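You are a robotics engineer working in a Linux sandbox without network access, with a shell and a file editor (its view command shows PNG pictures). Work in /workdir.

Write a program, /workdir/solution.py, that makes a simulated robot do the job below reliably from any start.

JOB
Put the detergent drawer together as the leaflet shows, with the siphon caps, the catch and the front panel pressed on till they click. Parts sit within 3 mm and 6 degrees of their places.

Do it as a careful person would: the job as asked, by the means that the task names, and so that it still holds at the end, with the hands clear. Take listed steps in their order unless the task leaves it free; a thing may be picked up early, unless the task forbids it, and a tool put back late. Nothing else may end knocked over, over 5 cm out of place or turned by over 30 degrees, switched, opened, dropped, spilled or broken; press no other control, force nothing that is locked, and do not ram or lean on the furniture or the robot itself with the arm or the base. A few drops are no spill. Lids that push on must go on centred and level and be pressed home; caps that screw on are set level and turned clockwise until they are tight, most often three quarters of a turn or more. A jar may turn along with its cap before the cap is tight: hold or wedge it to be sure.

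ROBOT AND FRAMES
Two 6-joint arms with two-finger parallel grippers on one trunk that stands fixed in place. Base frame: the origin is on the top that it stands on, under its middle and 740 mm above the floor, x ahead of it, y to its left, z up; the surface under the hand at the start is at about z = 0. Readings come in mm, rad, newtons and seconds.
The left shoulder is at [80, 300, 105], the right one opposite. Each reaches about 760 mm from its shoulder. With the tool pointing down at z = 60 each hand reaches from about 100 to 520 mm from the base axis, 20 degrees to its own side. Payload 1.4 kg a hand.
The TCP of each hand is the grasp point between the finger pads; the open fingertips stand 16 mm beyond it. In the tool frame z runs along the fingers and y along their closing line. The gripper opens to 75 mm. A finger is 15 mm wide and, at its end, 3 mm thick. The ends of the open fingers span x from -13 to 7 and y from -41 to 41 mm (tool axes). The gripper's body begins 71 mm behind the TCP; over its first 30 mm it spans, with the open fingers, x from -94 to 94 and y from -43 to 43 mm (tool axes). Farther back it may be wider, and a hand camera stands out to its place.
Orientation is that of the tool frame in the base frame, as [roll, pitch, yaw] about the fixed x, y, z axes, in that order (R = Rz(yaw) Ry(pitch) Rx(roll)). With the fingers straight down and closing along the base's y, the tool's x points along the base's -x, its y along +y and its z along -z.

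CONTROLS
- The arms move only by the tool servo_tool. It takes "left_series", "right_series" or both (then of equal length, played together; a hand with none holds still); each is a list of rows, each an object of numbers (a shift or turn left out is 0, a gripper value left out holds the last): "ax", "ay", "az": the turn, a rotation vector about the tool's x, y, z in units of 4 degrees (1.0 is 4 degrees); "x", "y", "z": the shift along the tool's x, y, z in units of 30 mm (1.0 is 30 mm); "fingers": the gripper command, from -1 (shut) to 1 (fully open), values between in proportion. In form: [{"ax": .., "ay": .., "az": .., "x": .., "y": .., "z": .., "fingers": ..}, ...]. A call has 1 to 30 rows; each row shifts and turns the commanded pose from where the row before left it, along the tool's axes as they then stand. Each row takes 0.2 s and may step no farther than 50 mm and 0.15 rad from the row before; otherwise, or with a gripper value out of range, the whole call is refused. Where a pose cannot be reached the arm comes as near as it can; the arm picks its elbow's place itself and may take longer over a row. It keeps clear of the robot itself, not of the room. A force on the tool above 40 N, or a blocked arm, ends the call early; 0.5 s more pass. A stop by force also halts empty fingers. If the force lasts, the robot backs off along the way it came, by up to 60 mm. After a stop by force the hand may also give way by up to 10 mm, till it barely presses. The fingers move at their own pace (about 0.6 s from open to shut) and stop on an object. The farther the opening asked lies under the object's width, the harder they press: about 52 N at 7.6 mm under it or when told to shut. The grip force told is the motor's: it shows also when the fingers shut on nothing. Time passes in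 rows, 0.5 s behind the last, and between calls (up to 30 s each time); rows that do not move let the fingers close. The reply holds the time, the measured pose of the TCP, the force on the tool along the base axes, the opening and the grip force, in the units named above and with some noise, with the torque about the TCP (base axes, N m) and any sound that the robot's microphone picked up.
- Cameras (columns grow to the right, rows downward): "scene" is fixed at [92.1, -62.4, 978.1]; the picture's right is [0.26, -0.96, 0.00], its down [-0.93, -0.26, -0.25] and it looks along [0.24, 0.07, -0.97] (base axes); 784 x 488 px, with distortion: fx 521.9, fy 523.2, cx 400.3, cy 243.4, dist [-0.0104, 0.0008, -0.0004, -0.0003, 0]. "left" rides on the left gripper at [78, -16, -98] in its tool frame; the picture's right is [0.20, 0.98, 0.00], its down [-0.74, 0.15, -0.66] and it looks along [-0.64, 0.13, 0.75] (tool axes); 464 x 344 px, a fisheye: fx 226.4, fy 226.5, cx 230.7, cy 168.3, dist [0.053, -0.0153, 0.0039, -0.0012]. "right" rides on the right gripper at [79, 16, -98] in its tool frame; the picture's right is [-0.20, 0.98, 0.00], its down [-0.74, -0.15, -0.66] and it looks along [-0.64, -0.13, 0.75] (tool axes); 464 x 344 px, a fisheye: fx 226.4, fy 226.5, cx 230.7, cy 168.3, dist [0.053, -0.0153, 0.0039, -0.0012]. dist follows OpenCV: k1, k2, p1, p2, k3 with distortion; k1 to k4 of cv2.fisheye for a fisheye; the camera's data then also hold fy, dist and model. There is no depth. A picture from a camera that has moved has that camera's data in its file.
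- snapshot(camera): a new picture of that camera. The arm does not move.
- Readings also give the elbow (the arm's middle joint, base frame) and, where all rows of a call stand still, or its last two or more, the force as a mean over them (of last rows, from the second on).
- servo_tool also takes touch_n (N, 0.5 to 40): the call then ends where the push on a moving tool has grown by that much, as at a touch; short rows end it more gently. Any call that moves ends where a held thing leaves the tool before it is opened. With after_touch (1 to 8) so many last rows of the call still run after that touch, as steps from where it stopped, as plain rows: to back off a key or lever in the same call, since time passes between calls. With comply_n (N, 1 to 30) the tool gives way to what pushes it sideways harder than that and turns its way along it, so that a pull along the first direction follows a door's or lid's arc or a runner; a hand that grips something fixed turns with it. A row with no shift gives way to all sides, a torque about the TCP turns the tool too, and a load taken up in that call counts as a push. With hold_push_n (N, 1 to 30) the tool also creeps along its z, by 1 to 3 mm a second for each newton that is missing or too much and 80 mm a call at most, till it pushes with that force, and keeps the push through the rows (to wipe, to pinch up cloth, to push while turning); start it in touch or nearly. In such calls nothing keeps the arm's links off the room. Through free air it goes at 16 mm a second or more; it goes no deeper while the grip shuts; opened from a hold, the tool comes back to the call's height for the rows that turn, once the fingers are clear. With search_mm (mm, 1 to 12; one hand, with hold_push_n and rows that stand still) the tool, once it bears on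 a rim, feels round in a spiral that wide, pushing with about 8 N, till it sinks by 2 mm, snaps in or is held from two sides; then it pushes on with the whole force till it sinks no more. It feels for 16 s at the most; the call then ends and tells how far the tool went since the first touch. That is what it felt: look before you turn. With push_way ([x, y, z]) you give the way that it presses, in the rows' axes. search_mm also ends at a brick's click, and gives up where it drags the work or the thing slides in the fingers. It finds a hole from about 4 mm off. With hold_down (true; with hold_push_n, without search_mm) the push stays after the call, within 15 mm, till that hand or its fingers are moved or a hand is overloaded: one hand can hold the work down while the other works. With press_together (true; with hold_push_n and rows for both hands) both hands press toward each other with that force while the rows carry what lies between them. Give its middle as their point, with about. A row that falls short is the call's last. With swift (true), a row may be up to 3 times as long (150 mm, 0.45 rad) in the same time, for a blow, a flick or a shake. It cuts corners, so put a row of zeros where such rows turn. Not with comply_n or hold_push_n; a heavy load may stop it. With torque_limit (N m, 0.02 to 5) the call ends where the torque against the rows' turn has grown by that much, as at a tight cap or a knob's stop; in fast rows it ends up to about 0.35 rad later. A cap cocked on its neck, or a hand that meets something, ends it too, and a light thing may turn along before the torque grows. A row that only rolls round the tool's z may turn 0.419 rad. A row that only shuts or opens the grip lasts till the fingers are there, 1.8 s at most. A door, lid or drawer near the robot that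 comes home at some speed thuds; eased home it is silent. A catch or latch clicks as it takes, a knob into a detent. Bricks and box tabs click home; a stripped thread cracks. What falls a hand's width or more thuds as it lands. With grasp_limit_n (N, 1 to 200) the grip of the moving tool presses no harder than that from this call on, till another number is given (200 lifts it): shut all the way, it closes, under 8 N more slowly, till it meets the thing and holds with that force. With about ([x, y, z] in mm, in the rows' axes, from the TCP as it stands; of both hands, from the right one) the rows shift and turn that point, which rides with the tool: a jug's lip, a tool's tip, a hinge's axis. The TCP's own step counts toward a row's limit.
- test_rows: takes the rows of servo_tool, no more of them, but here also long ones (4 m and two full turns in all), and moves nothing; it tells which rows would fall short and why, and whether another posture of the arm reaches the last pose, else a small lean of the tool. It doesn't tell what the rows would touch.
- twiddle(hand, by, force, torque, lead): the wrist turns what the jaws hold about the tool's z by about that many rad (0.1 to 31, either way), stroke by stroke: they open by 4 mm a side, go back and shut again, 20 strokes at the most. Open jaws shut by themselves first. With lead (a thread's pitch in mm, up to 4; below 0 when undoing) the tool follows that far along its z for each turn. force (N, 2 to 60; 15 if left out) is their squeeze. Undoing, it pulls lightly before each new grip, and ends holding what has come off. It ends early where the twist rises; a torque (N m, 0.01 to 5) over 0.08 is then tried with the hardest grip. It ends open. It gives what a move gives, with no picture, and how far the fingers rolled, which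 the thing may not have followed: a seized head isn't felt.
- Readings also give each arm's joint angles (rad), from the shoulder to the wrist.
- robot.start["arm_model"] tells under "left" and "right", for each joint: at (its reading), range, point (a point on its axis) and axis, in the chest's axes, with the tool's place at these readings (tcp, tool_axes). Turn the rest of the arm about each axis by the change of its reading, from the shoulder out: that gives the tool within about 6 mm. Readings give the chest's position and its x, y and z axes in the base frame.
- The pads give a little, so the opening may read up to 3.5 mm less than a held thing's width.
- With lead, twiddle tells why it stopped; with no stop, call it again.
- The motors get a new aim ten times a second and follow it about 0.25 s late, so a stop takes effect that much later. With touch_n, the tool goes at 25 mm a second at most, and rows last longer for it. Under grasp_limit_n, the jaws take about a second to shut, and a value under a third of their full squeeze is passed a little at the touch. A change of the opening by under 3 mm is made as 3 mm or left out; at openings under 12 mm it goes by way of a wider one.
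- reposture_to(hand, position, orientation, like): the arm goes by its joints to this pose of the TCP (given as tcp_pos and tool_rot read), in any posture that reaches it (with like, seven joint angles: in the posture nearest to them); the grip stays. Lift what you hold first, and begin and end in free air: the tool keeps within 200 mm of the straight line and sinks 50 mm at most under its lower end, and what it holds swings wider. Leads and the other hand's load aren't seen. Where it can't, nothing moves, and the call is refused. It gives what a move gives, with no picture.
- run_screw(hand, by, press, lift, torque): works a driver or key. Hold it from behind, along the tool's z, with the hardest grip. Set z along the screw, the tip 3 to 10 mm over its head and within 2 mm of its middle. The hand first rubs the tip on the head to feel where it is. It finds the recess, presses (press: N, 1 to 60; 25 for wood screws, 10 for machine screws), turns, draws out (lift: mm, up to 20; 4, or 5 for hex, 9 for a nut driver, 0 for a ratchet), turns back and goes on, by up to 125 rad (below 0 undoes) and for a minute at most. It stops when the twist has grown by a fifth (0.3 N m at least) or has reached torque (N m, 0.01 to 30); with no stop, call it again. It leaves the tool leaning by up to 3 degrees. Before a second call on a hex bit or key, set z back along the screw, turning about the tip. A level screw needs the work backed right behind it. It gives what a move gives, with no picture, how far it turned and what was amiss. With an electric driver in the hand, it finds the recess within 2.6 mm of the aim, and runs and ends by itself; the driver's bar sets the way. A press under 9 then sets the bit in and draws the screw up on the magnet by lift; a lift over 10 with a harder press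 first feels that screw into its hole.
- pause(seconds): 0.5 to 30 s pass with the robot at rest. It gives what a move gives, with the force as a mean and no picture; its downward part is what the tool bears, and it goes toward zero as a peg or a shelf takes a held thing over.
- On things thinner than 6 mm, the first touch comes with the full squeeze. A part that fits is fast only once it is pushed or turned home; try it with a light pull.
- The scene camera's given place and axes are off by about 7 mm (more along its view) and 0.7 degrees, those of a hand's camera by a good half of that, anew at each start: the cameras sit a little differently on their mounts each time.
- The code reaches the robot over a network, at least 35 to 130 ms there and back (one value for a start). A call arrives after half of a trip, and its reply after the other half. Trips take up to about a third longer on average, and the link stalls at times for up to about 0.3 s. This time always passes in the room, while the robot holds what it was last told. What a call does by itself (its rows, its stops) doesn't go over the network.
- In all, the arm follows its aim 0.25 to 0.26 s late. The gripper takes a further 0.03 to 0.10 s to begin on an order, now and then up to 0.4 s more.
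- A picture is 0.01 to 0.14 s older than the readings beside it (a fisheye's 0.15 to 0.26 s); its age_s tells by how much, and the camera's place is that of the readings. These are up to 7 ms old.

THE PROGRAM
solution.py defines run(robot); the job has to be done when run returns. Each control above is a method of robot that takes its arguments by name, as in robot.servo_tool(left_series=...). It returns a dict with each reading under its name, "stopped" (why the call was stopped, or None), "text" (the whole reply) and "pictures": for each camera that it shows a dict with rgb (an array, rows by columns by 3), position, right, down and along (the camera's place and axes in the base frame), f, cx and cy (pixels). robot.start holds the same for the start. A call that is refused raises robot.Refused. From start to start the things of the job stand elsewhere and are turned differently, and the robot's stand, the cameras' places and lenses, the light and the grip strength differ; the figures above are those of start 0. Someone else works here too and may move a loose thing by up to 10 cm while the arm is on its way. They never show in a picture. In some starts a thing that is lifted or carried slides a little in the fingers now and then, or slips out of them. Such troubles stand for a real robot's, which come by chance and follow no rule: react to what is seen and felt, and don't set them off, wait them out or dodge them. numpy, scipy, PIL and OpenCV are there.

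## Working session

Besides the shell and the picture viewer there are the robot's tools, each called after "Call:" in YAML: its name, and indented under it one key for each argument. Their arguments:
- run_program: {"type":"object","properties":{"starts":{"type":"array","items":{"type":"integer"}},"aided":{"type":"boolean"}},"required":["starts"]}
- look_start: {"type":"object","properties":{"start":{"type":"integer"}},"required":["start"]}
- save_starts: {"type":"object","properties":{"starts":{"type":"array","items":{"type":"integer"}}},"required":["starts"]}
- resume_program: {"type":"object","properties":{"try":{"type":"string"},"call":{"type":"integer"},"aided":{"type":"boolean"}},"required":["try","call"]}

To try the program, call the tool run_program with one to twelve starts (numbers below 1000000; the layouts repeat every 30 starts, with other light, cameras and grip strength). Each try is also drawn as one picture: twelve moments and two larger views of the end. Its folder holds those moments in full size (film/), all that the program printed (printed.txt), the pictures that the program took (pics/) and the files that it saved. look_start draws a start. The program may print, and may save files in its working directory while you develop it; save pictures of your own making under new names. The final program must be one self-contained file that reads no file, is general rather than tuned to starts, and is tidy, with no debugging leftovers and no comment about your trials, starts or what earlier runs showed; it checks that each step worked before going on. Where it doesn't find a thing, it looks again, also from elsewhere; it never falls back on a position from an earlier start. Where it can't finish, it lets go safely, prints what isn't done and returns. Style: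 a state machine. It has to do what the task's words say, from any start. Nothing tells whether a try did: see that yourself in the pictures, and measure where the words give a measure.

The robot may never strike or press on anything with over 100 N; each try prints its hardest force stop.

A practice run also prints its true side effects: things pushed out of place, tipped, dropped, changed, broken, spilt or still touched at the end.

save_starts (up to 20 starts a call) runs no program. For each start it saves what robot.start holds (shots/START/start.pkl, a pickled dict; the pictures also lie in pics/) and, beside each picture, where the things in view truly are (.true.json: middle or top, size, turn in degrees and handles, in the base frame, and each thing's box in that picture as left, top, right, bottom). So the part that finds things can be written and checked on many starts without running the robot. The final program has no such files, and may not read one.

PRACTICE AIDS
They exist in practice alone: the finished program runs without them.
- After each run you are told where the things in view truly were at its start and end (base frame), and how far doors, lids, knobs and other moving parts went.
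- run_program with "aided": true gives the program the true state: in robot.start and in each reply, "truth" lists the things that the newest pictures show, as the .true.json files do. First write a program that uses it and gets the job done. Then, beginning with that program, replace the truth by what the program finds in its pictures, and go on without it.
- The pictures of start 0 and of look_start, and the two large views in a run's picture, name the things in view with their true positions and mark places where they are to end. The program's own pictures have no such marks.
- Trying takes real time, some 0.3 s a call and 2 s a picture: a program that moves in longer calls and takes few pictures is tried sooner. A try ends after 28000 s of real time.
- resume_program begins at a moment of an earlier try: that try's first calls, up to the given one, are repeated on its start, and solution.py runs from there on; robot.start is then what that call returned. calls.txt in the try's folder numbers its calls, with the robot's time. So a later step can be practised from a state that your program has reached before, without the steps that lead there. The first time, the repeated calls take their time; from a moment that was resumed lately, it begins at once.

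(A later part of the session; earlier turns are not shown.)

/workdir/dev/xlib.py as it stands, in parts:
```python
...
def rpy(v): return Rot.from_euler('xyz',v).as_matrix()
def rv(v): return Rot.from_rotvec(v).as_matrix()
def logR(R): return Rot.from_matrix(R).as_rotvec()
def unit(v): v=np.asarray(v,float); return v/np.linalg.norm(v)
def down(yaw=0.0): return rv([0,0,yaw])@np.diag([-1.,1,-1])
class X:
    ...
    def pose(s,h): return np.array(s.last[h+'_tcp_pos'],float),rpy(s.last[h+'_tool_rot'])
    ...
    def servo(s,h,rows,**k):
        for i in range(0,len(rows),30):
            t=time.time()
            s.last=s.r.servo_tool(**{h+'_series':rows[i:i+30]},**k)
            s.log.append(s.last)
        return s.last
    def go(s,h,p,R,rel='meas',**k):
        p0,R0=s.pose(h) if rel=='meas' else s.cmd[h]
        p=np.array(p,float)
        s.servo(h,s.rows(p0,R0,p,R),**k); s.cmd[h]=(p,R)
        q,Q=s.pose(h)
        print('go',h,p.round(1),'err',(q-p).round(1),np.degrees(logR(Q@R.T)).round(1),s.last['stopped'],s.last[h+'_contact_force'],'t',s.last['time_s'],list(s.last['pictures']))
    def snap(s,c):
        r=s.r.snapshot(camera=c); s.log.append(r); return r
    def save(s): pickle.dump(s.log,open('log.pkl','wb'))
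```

View /workdir/view/a.png

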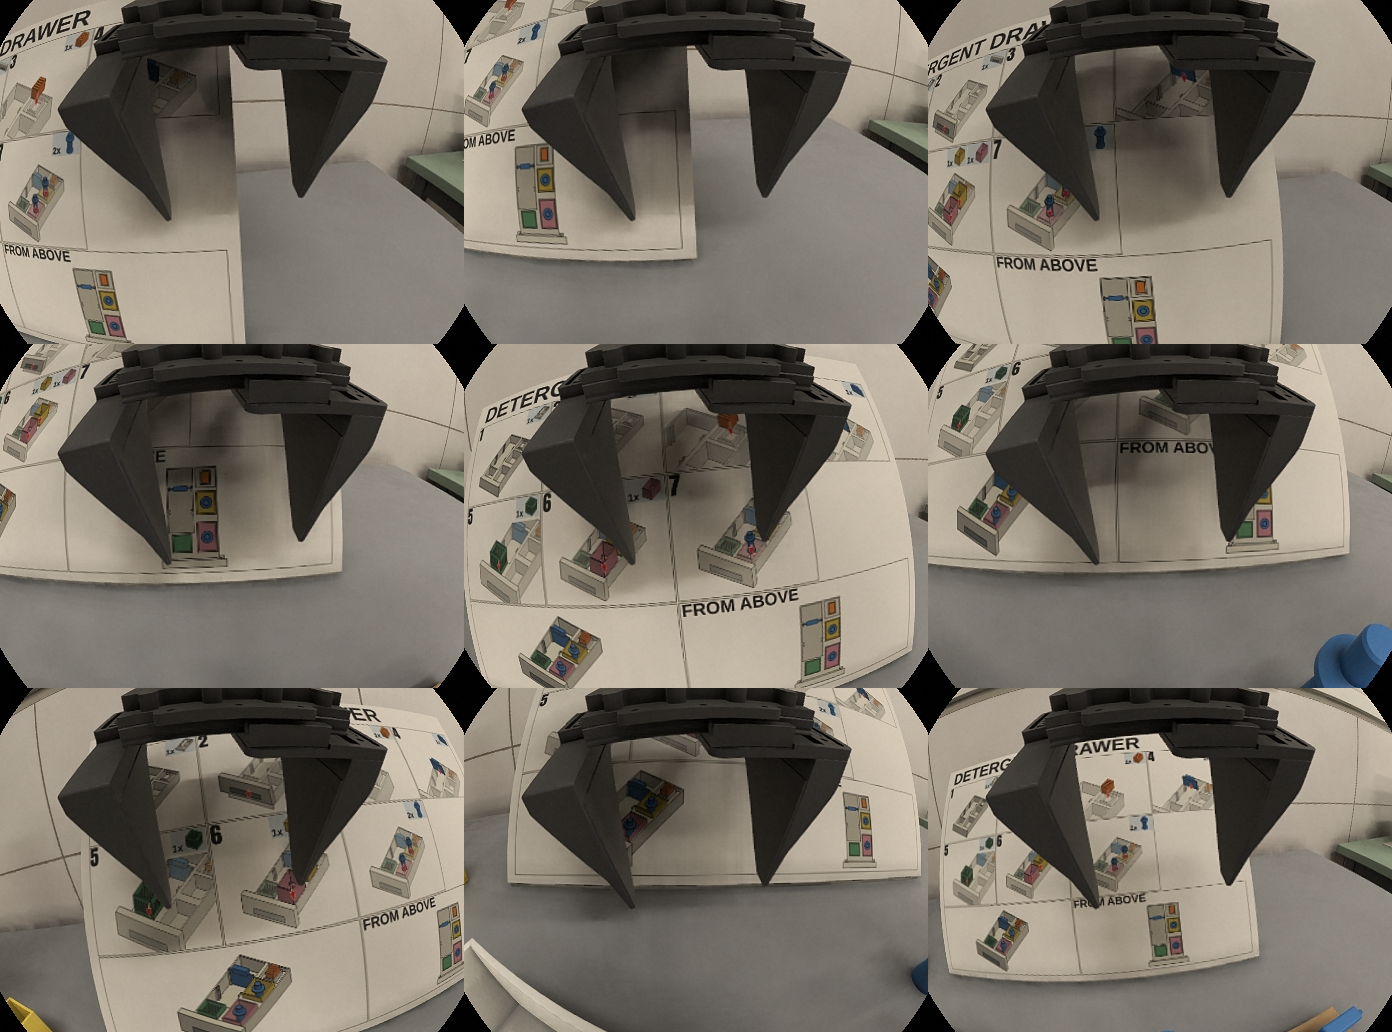

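```bash
cd /workdir; cat > dev/cam.py <<'E'
import numpy as np, cv2, pickle, json
from scipy.spatial.transform import Rotation as Rot
def project(c,P):
    P=np.asarray(P,float); R=np.array([c['right'],c['down'],c['along']]); X=(P-np.array(c['position']))@R.T
    d=c['dist']
    if c['model']=='fisheye':
        r=np.hypot(X[...,0],X[...,1])+1e-9; t=np.arctan2(r,X[...,2]); td=t*(1+d[0]*t**2+d[1]*t**4+d[2]*t**6+d[3]*t**8)
        x,y=X[...,0]/r*td,X[...,1]/r*td
    else:
        a,b=X[...,0]/X[...,2],X[...,1]/X[...,2]; r2=a*a+b*b; k=1+d[0]*r2+d[1]*r2*r2+d[4]*r2**3
        x=a*k+2*d[2]*a*b+d[3]*(r2+2*a*a); y=b*k+d[2]*(r2+2*b*b)+2*d[3]*a*b
    return np.stack([c['f']*x+c['cx'],c['fy']*y+c['cy']],-1)
def warp(c,O,U,V,w,h,res):
    u,v=np.meshgrid(np.arange(0,w,res),np.arange(0,h,res))
    P=np.array(O)+u[...,None]*np.array(U)+v[...,None]*np.array(V)
    m=project(c,P).astype(np.float32)
    return cv2.remap(c['rgb'],m[...,0],m[...,1],cv2.INTER_CUBIC)
def start(s): return pickle.load(open(f'/workdir/shots/{s}/start.pkl','rb'))
def truth(s):
    T={}
    for c in('scene','left','right'):
        for i,t in enumerate(json.load(open(f'/workdir/shots/{s}/pics/000_{c}.true.json'))['things']):
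            T[(t['name'],tuple(t['centre']))]=t
    return list(T.values())
E
cat > dev/leaf.py <<'E'
from cam import *
ims=[]
for s in range(30):
    d=start(s); T=[t for t in truth(s) if 'leaflet' in t['name']]
    if not T: T=[dict(centre=[700,-300,133],yaw=-90)]
    t=T[0]; R=Rot.from_euler('z',t['yaw'],degrees=True).as_matrix(); c=np.array(t['centre'])*[1,1,0]
    a=np.radians(28); V=R@np.array([0,-np.sin(a),-np.cos(a)]); O=c+R@np.array([-220,-96,0])-V*310
    im=warp(d['pictures']['scene'],O,R[:,0],V,440,320,1.4)[:,:,::-1].copy()
    cv2.putText(im,str(s),(230,140),0,1,(0,0,255),2); ims.append(im)
cv2.imwrite('/workdir/view/a.png',np.vstack([np.hstack(ims[i:i+5]) for i in range(0,30,5)]))
E
cd dev; python3 leaf.py
```

```text
(no output)
```

View /workdir/view/a.png

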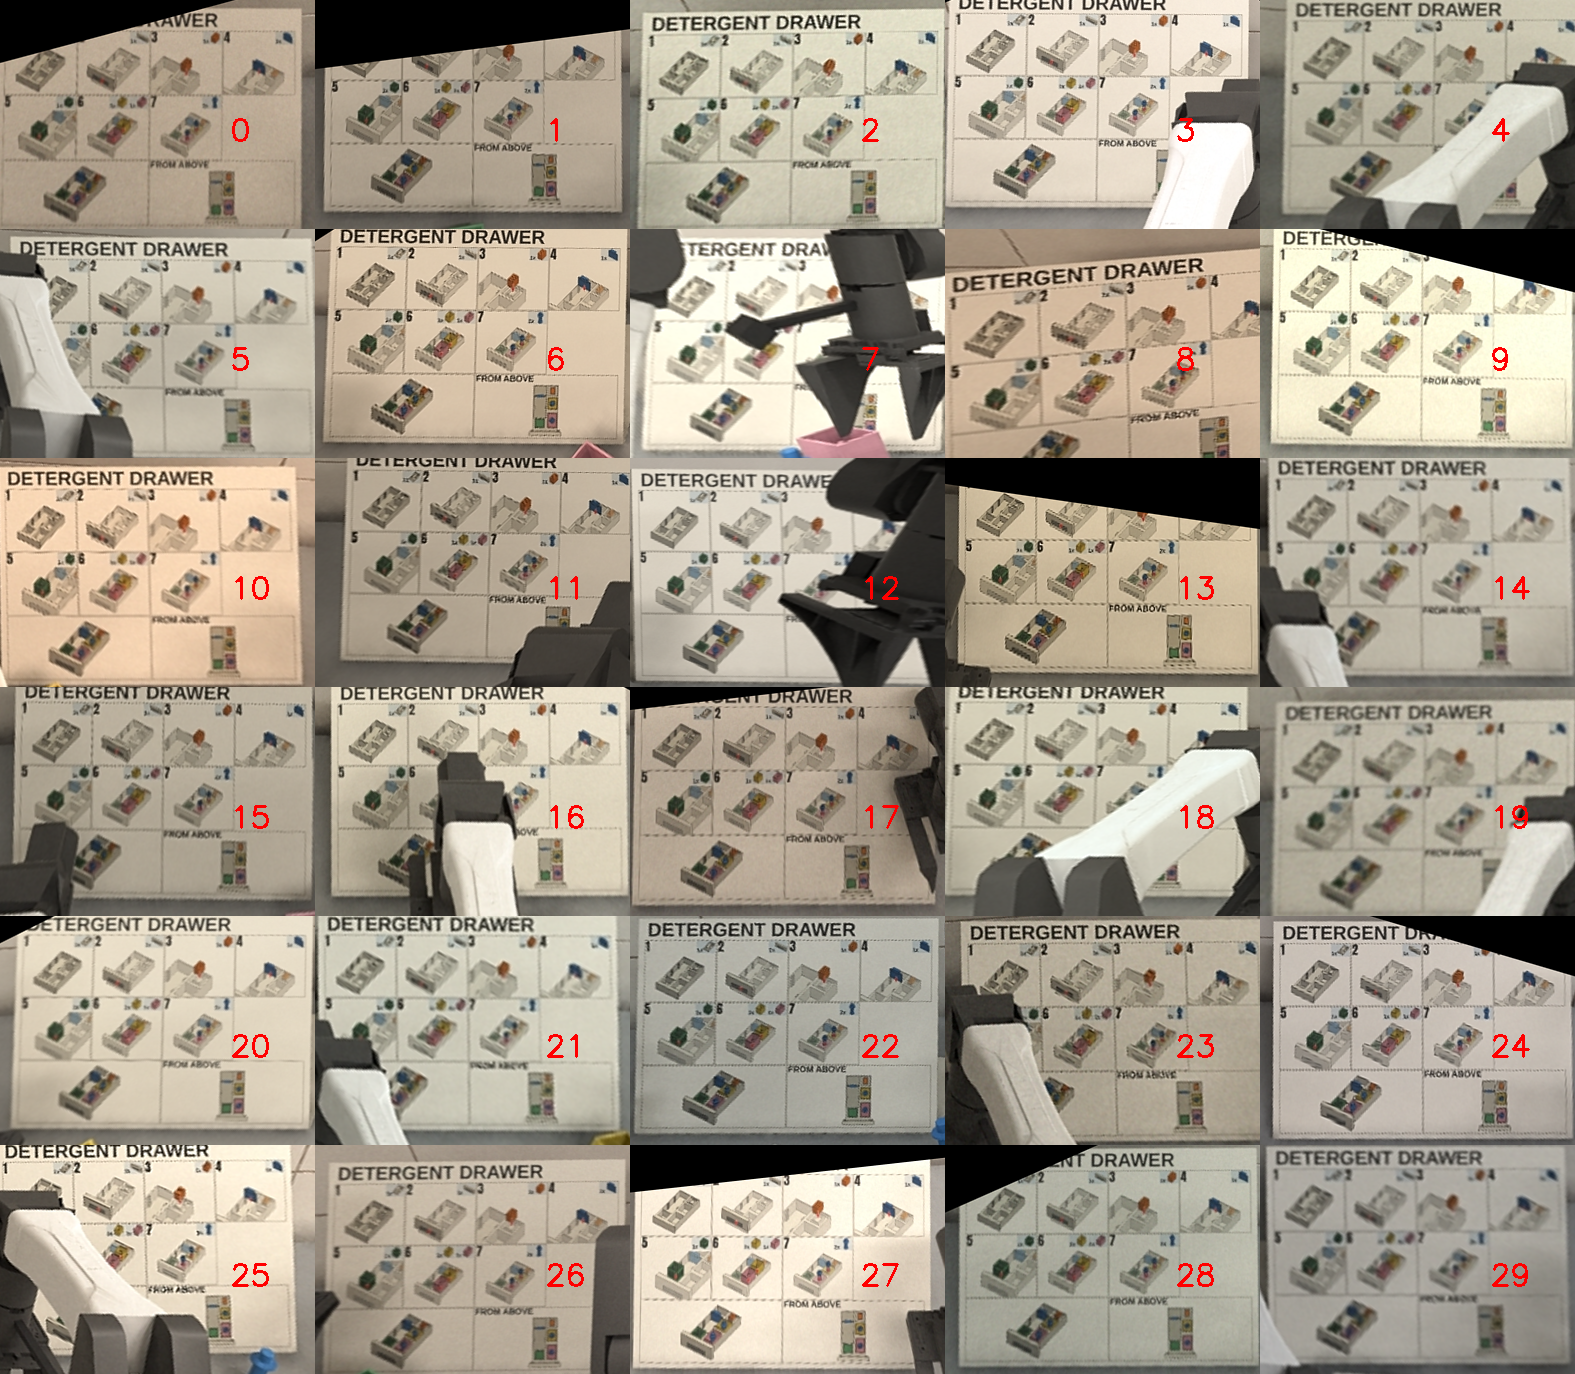

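```bash
cd /workdir; cat > dev/kin.py <<'E'
def Rx(a): c,s=np.cos(a),np.sin(a); return np.array([[1,0,0],[0,c,-s],[0,s,c]])
def Ry(a): c,s=np.cos(a),np.sin(a); return np.array([[c,0,s],[0,1,0],[-s,0,c]])
def Rz(a): c,s=np.cos(a),np.sin(a); return np.array([[c,-s,0],[s,c,0],[0,0,1]])
SIDE={'left':1,'right':-1}
LO=np.array([-2.58,-1.536,0.035,-1.536,0.035,-2.059]); HI=np.array([3.02,2.059,3.054,1.536,3.107,2.059])
KP=[264,245,60,74,44.5,165.7]
def fk(h,q,K=KP):
    s=SIDE[h]; R=Rz(-s*q[0]); p=np.array([60,300*s,105.])+R@[20,0,0]
    R=R@Ry(q[1]); p=p+R@[0,0,K[0]]; R=R@Ry(q[2]); p=p+R@[-K[2],0,K[1]]
    R=R@Ry(q[3]); p=p+R@[0,0,K[3]]; R=R@Rx(-s*(q[4]-np.pi/2))@Rz(-s*q[5])
    return p+R@[K[4],0,K[5]],R
def ik(h,p,R):
    s=SIDE[h]; K=KP; W=p-R@[K[4],0,K[5]]-[60,300*s,105]; t=np.arctan2(W[1],W[0]); M=Rz(-t)@R
    a=np.arcsin(np.clip(-M[1,2],-1,1)); f=np.arctan2(M[0,2],M[2,2])%(2*np.pi); b=np.arctan2(M[1,0],M[1,1])
    r=np.hypot(W[0],W[1])-20-K[3]*np.sin(f); z=W[2]-K[3]*np.cos(f); L=np.hypot(K[1],K[2])
    c=(r*r+z*z-K[0]**2-L*L)/(2*K[0]*L)
    if abs(c)>1: return None
    e=np.arccos(c); q2=np.arctan2(r,z)-np.arctan2(L*np.sin(e),K[0]+L*np.cos(e)); q3=e+np.arctan2(K[2],K[1])
    return np.array([-s*t,q2,q3,f-q2-q3,np.pi/2-s*a,-s*b])
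def margin(h,p,R):
    q=ik(h,np.array(p,float),R)
    return -1 if q is None else min((q-LO).min(),(HI-q).min())
def joints(r,h): return np.delete(np.array(r[h+'_joint angles']),2)
E
cat > dev/t1.py <<'E'
exec(open('xlib.py').read()); exec(open('kin.py').read())
L=pickle.load(open('../runs/004_start17/log.pkl','rb'))
for r in L:
    if 'left_tcp_pos' not in r: continue
    for h in('right',) if r is not L[0] else ('left','right'):
        q=joints(r,h); p,R=fk(h,q); print((p-r[h+'_tcp_pos']).round(1),np.degrees(logR(R@rpy(r[h+'_tool_rot']).T)).round(2),(ik(h,p,R)-q).round(4))
for r in range(100,700,50):
    zs=[z for z in range(0,400,5) if margin('right',[60+r,-300,z],down())>0.02]
    print(r,zs[:1],zs[-1:])
E
cd dev; python3 t1.py
```

```text
[-0.6  0.4  0.4] [-0.01  0.03 -0.03] [-0.  0.  0. -0.  0. -0.]
[-0.3 -0.2  0.6] [-0.05  0.03 -0.02] [ 0. -0. -0.  0.  0.  0.]
[-0.3 -0.2  0.6] [-0.05  0.03 -0.02] [ 0. -0. -0.  0.  0.  0.]
[-0.7 -0.3  0.7] [-0.   -0.03 -0.02] [-0. -0.  0. -0.  0. -0.]
[-0.  -0.3  0.2] [-0.01 -0.02  0.02] [-0.  0. -0.  0.  0. -0.]
[-1.  -0.3 -0.1] [-0.02  0.15  0.02] [-0. -0.  0. -0.  0. -0.]
[-0.8 -0.   0.5] [ 0.07 -0.02  0.02] [ 0.  0. -0.  0.  0.  0.]
[-0.2 -0.5  0.3] [-0.06 -0.05 -0.06] [ 0. -0.  0. -0.  0.  0.]
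[-0.2 -0.3  0.7] [-0.08 -0.   -0.06] [ 0.  0.  0. -0.  0.  0.]
[-0.7  0.   0.1] [ 0.    0.07 -0.11] [ 0.  0. -0.  0.  0. -0.]
[-0.5 -0.1  0.5] [-0.01 -0.05 -0.11] [ 0.  0. -0. -0.  0. -0.]
[-0.5 -0.   0.7] [ 0.02 -0.08  0.05] [ 0.  0. -0.  0.  0. -0.]
[-0.6 -0.8  0.2] [-0.06  0.04 -0.04] [ 0.  0. -0.  0.  0.  0.]
[-1.   0.1  0.1] [-0.1   0.11  0.07] [-0. -0.  0. -0.  0. -0.]
100 [0] [145]
150 [0] [165]
200 [0] [170]
250 [0] [170]
300 [0] [160]
350 [0] [140]
400 [0] [105]
450 [0] [45]
500 [] []
550 [] []
600 [] []
650 [] []
```

```bash
cd /workdir; cat > dev/xlib2.py <<'E'
CAM={'left':np.array([78,-16,-98.]),'right':np.array([79,16,-98.])}
def goq(x,h,q1,**k):
    q0=ik(h,*x.cmd[h]); n=int(np.ceil(max(np.abs(q1-q0).max()/0.09,np.abs((q1-q0)[1:4].sum())/0.09,1)))
    rows=[]; P=[fk(h,q0+(q1-q0)*i/n) for i in range(n+1)]
    for a,b in zip(P,P[1:]): rows+=x.rows(*a,*b,step=48,astep=0.145)
    x.servo(h,rows+[{},{}],**k); x.cmd[h]=P[-1]
    if 'out of reach' in x.last['text'] or x.last['stopped']: print('!!',x.last['text']); x.cmd[h]=x.pose(h)
    q,Q=x.pose(h); print('goq',h,P[-1][0].round(),(q-P[-1][0]).round(1),np.degrees(logR(Q@P[-1][1].T)).round(1),x.last[h+'_contact_force'])
def viewpose(h,T,d,dist,off=0.33):
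    "camera sees T along the world direction d at dist"
    s=SIDE[h]; al=unit([-0.64,0.13*s,0.75]); dn=unit([-0.74,0.15*s,-0.66]); v=unit(al*np.cos(off)-dn*np.sin(off)); d=unit(d)
    R0=Rot.align_vectors([d],[v])[0].as_matrix(); best=None
    for a in np.radians(np.arange(0,360,10)):
        R=rv(d*a)@R0; p=np.array(T)-d*dist-R@CAM[h]; m=margin(h,p,R)
        sc=min(m,0.15)*10-abs(R[2,1])-abs(ik(h,p,R)[5])*0.2 if m>0.03 else -99
        if best is None or sc>best[0]: best=(sc,p,R)
    return best if best[0]>-99 else None
def tips(p,R): return np.array([p+R@[a,b,c] for a in(-13,7) for b in(-41,41) for c in(16,)]+[p+R@[a,b,-71] for a in(-94,94) for b in(-50,50)])
E
cat > dev/x2.py <<'E'
def run(robot):
    x=X(robot); T={t['name']+str(i):t for i,t in enumerate(robot.start['truth'])}
    t=[t for t in T.values() if 'leaflet' in t['name']][0]
    R=Rz(np.radians(t['yaw'])); c=np.array(t['centre'])*[1,1,0]; a=np.radians(28); V=R@np.array([0,-np.sin(a),-np.cos(a)]); O=c+R@np.array([-210,-96,0])-V*297; U=R[:,0]; N=np.cross(U,V)
    if N[0]<0: N=-N
    home=np.array([0,-0.2,1.3,1.2,1.57,0])
    h='right'; goq(x,h,home)
    for u,v in ((370,75),(265,75),(160,75),(55,75),(55,160),(160,160),(265,160),(310,245),(110,245)):
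        P=O+U*u+V*v
        for dist in range(125,260,5):
            b=viewpose(h,P,N+[0,0,0.15],dist,0.2)
            if b and ((tips(b[1],b[2])-O)@N).max()<-15 and tips(b[1],b[2])[:,2].min()>85: break
        else: print('none',u,v); continue
        print(u,v,dist); goq(x,h,ik(h,b[1],b[2])); r=x.snap(h); r['tag']=('leaf',u,v)
    goq(x,h,home)
    def tour(h,name,P,dirs,zmin=85):
        for az,el in dirs:
            d=np.array([np.cos(np.radians(az))*np.cos(np.radians(el)),np.sin(np.radians(az))*np.cos(np.radians(el)),-np.sin(np.radians(el))])
            for dist in range(110,330,5):
                b=viewpose(h,P,d,dist)
                if b and ((tips(b[1],b[2])-O)@N).max()<-15 and tips(b[1],b[2])[:,2].min()>zmin: break
            else: print('none',name,az,el); continue
            print(name,az,el,dist); q=ik(h,b[1],b[2]); goq(x,h,q); r=x.snap(h); r['tag']=(name,az,el)
    tour('right','catch',[284,-102,14],[(40,75),(40,45),(90,50),(0,50)],75)
    tour('right','gate',[298,-260,37],[(0,70),(0,35),(-50,45),(50,45)],80)
    tour('right','cap',[109,-98,14],[(80,75),(100,50),(140,50)],62)
    tour('right','soft',[217,-124,40],[(50,85),(50,60),(100,50)],75)
    tour('right','drawer',[300,0,40],[(60,80),(60,55)],70)
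    tour('right','drawer',[180,60,40],[(70,70),(70,45),(40,40)],70)
    goq(x,'right',home)
    goq(x,'left',home)
    tour('left','drawer',[290,50,40],[(-50,85),(-50,60)],62)
    tour('left','drawer',[227,69,40],[(-60,85),(-60,50),(-110,55)],62)
    tour('left','drawer',[150,100,30],[(-70,85),(-20,40),(-20,20)],62)
    tour('left','basket',[358,301,30],[(0,75),(40,55),(-40,55)],85)
    tour('left','panel',[222,325,36],[(0,85),(60,60),(-60,60)],85)
    x.save()
E
cat dev/xlib.py dev/kin.py dev/xlib2.py dev/x2.py > solution.py
```

```text
(no output)
```

Call:
run_program:
  starts: [17]
  aided: true

```text
start 17: the program ran to its end; ended at 153 s after 88 calls; force stops 0; side effects: none; picture: runs/005_start17/film.png
truly, at the start (base frame, mm): detergent drawer middle [227.0, 69.0, 23.0], turned -115.0 degrees; softener cup middle [217.0, -124.0, 28.0], turned 18.0 degrees; bleach cup middle [453.0, 237.0, 28.0], turned -106.0 degrees; tablet basket middle [358.0, 301.0, 28.0], turned -81.0 degrees; liquid gate middle [298.0, -260.0, 37.0], turned -90.0 degrees; siphon cap middle [109.0, -98.0, 14.0], turned 104.0 degrees; siphon cap middle [333.0, -146.0, 34.0], turned -79.0 degrees; release catch middle [284.0, -102.0, 14.0], turned -94.0 degrees; drawer front panel middle [222.0, 325.0, 36.0], turned -98.0 degrees; detergent drawer leaflet middle [534.0, -86.0, 133.0], turned -96.0 degrees
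truly, at the end (base frame, mm): detergent drawer middle [227.0, 69.0, 23.0], turned -115.0 degrees; softener cup middle [217.0, -124.0, 28.0], turned 18.0 degrees; bleach cup middle [453.0, 237.0, 28.0], turned -106.0 degrees; tablet basket middle [358.0, 301.0, 28.0], turned -81.0 degrees; liquid gate middle [298.0, -260.0, 37.0], turned -90.0 degrees; siphon cap middle [109.0, -98.0, 14.0], turned 104.0 degrees; siphon cap middle [333.0, -146.0, 34.0], turned -79.0 degrees; release catch middle [284.0, -102.0, 14.0], turned -94.0 degrees; drawer front panel middle [222.0, 325.0, 36.0], turned -98.0 degrees; detergent drawer leaflet middle [534.0, -86.0, 133.0], turned -96.0 degrees
right [111. -77.  81.] [-2.1 -7.2 -0.3] [-0.6  1.1  0.4] [-1.0, -6.0, -2.1]
cap 100 50 180
goq right [ 113. -106.   83.] [-0.4  0.4  1.6] [-1.  -0.5 -0.7] [-0.2, 4.4, 3.4]
cap 140 50 245
goq right [ 146. -132.  133.] [-0.1 -2.4 -8.2] [-1.3  0.2 -0.4] [-1.3, -0.2, -3.4]
soft 50 85 175
goq right [206. -91.  96.] [-1.7 -3.  -2.3] [0.6 0.8 0.4] [-1.8, -5.4, -1.9]
soft 50 60 165
goq right [ 228. -119.   97.] [ 0.8  0.3 -1.1] [-1.1  0.3  1. ] [2.4, 3.3, 2.0]
soft 100 50 245
goq right [ 222. -175.  159.] [4.9 2.  2.4] [ 0.1 -0.9 -0.5] [0.6, 1.9, 2.5]
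drawer 60 80 175
goq right [276.  24.  96.] [-2.1 -0.4 -1.1] [0.7 0.9 0.6] [-2.5, -8.3, -2.4]
drawer 60 55 155
goq right [308.   8.  89.] [ 0.6 -1.4 -6.6] [-1.7  0.5  0.8] [4.1, 4.5, 1.7]
drawer 70 70 175
goq right [205.  60. 101.] [ 4.2 -1.9  1.6] [ 0.6 -1.1  0.5] [-3.3, -5.4, -1.9]
drawer 70 45 155
goq right [184.  61.  90.] [-0.8 -0.2 -3.5] [-1.   1.4 -0.5] [3.7, 5.9, 1.6]
drawer 40 40 155
goq right [181.  56.  90.] [-0.   0.4 -4.7] [-1.3  0.8  0.7] [1.1, 6.0, 1.6]
goq right [ 368. -300.  335.] [ 5.8 -0.1 -4.1] [ 0.1  0.6 -0.4] [-0.3, 0.9, -4.4]
goq left [368. 300. 335.] [-2.3 -1.2 -9.1] [-0.2  2.   0. ] [0.8, -1.0, -1.4]
drawer -50 85 165
goq left [268.  22.  85.] [ 1.6 -3.7  6.9] [-2.6 -0.1  0.9] [0.3, 0.5, 1.0]
drawer -50 60 150
goq left [305.  40.  84.] [ 0.2 -0.  -4.3] [ 1.2  0.6 -1.1] [4.2, -5.3, 1.5]
drawer -60 85 165
goq left [213.  38.  86.] [ 0.2 -4.8  6.1] [-2.6  0.1  1.1] [0.3, 0.1, 2.3]
drawer -60 50 145
goq left [237.  61.  82.] [-0.  -0.1 -0.6] [ 1.2 -0.2 -0.9] [2.5, -5.0, 2.0]
drawer -110 55 145
goq left [223.  53.  81.] [ 1.1  4.7 -0.8] [ 0.3 -0.5  1.1] [-2.1, 4.5, -3.0]
drawer -70 85 175
goq left [138.  69.  87.] [ 0.4  1.6 -0.7] [-0.6  0.9 -0. ] [-0.1, 5.3, -1.8]
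drawer -20 40 235
goq left [ 92. 128. 131.] [-1.2  1.6  2.7] [ 0.4  0.8 -0.3] [2.7, -2.2, 2.2]
drawer -20 20 225
goq left [ 71. 132. 100.] [-3.5 -1.4  2.5] [-0.6  1.7 -0.1] [3.3, -1.2, 1.8]
basket 0 75 195
goq left [368. 280. 110.] [-5.5  1.9  1.9] [0.7 0.1 0.2] [-6.0, 0.7, -3.0]
basket 40 55 190
goq left [347. 299. 108.] [ 0.2  0.4 -0.4] [ 0.6  1.2 -1. ] [5.1, -0.4, 2.5]
basket -40 55 185
goq left [355. 308. 104.] [-3.2  1.9 -1.1] [ 0.6 -0.1  0.6] [-5.9, -0.2, -3.3]
panel 0 85 190
goq left [235. 294. 107.] [ 5.  -1.2 -2.1] [-0.9 -0.1  0.1] [4.2, 0.5, 1.6]
panel 60 60 200
goq left [215. 320. 123.] [-0.3  0.7  3.4] [ 0.6  0.5 -1.1] [1.8, -1.2, 2.5]
panel -60 60 205
goq left [216. 333. 127.] [4.4 3.  2.2] [ 0.7 -0.7  1.1] [2.6, 2.2, 3.1]
```

```bash
cd /workdir; cat > dev/sheet.py <<'E'
import pickle,sys,cv2,numpy as np
def pics(run):
    L=pickle.load(open(f'/workdir/runs/{run}/log.pkl','rb'))
    return [(r.get('tag'),list(r['pictures'].values())[0]) for r in L if r.get('pictures')]
def sheet(ims,n,name='a'):
    while len(ims)%n: ims.append(ims[0]*0)
    cv2.imwrite(f'/workdir/view/{name}.png',np.vstack([np.hstack(ims[i:i+n]) for i in range(0,len(ims),n)]))
if __name__=='__main__':
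    P=pics(sys.argv[1]); idx=eval(sys.argv[2]); n=int(sys.argv[3]); z=float(sys.argv[4]); box=eval(sys.argv[5]) if len(sys.argv)>5 else (0,0,464,344)
    ims=[]
    for i in idx:
        im=P[i][1]['rgb'][::-1,::-1,::-1][box[1]:box[3],box[0]:box[2]]
        im=cv2.resize(im,None,fx=z,fy=z,interpolation=cv2.INTER_CUBIC); cv2.putText(im,f'{i} {P[i][0]}',(5,15),0,0.5,(0,0,255),1); ims.append(im)
    sheet(ims,n); print([(i,p[0]) for i,p in enumerate(P)])
E
python3 dev/sheet.py 005_start17 "range(9)" 3 2 "(100,110,360,330)"
```

```text
[(0, ('leaf', 370, 75)), (1, ('leaf', 265, 75)), (2, ('leaf', 160, 75)), (3, ('leaf', 55, 75)), (4, ('leaf', 55, 160)), (5, ('leaf', 160, 160)), (6, ('leaf', 265, 160)), (7, ('leaf', 310, 245)), (8, ('leaf', 110, 245)), (9, ('catch', 40, 75)), (10, ('catch', 40, 45)), (11, ('catch', 90, 50)), (12, ('catch', 0, 50)), (13, ('gate', 0, 70)), (14, ('gate', 0, 35)), (15, ('gate', -50, 45)), (16, ('gate', 50, 45)), (17, ('cap', 80, 75)), (18, ('cap', 100, 50)), (19, ('cap', 140, 50)), (20, ('soft', 50, 85)), (21, ('soft', 50, 60)), (22, ('soft', 100, 50)), (23, ('drawer', 60, 80)), (24, ('drawer', 60, 55)), (25, ('drawer', 70, 70)), (26, ('drawer', 70, 45)), (27, ('drawer', 40, 40)), (28, ('drawer', -50, 85)), (29, ('drawer', -50, 60)), (30, ('drawer', -60, 85)), (31, ('drawer', -60, 50)), (32, ('drawer', -110, 55)), (33, ('drawer', -70, 85)), (34, ('drawer', -20, 40)), (35, ('drawer', -20, 20)), (36, ('basket', 0, 75)), (37, ('basket', 40, 55)), (38, ('basket', -40, 55)), (39, ('panel', 0, 85)), (40, ('panel', 60, 60)), (41, ('panel', -60, 60))]
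```

View /workdir/view/a.png

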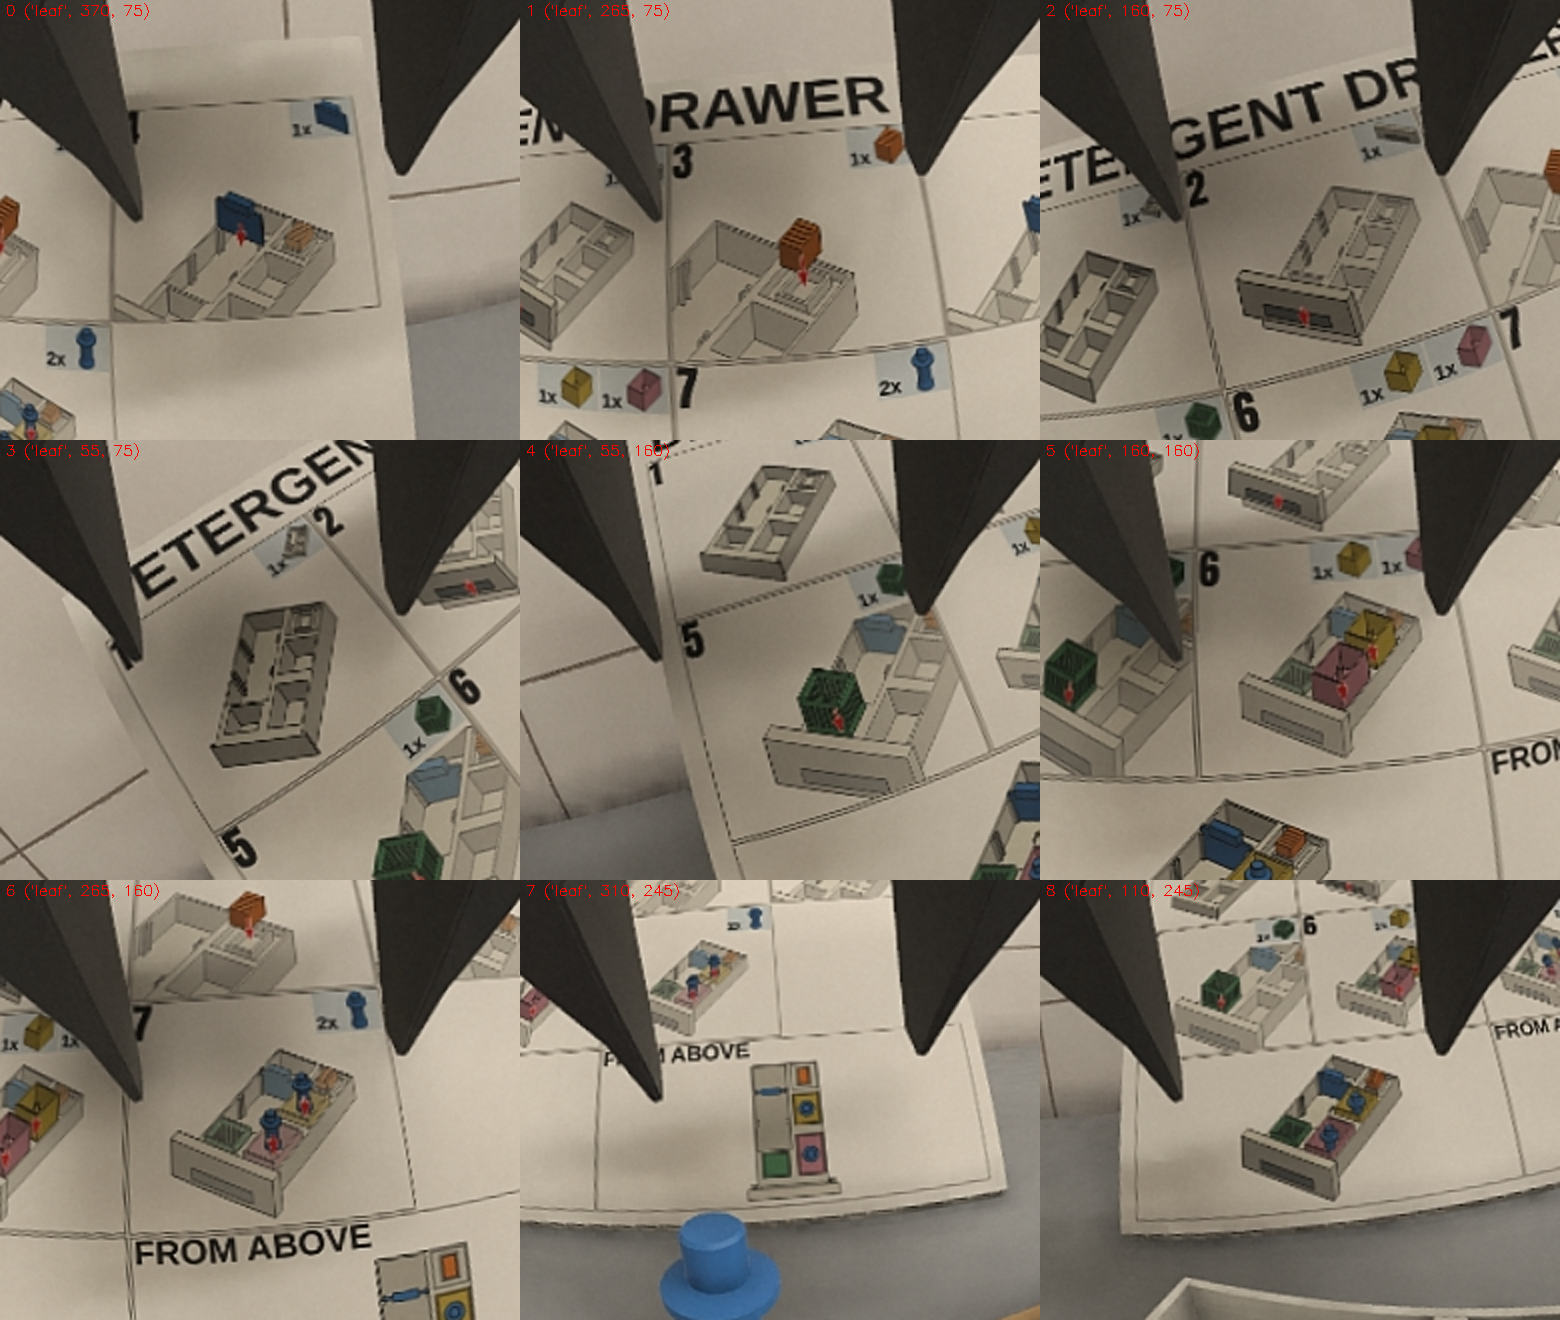

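```bash
cd /workdir; python3 dev/sheet.py 005_start17 "range(9,21)" 4 1.6 "(110,130,360,344)" >/dev/null; cp view/a.png view/b.png;  python3 dev/sheet.py 005_start17 "[23,24,26,28,29,30,31,32,33]" 3 1.2 "(20,70,444,344)" >/dev/null; cp view/a.png view/c.png; python3 dev/sheet.py 005_start17 "[21,27,34,35,36,37,39,40,41]" 3 1.7 "(80,120,380,344)" >/dev/null
```

```text
(no output)
```

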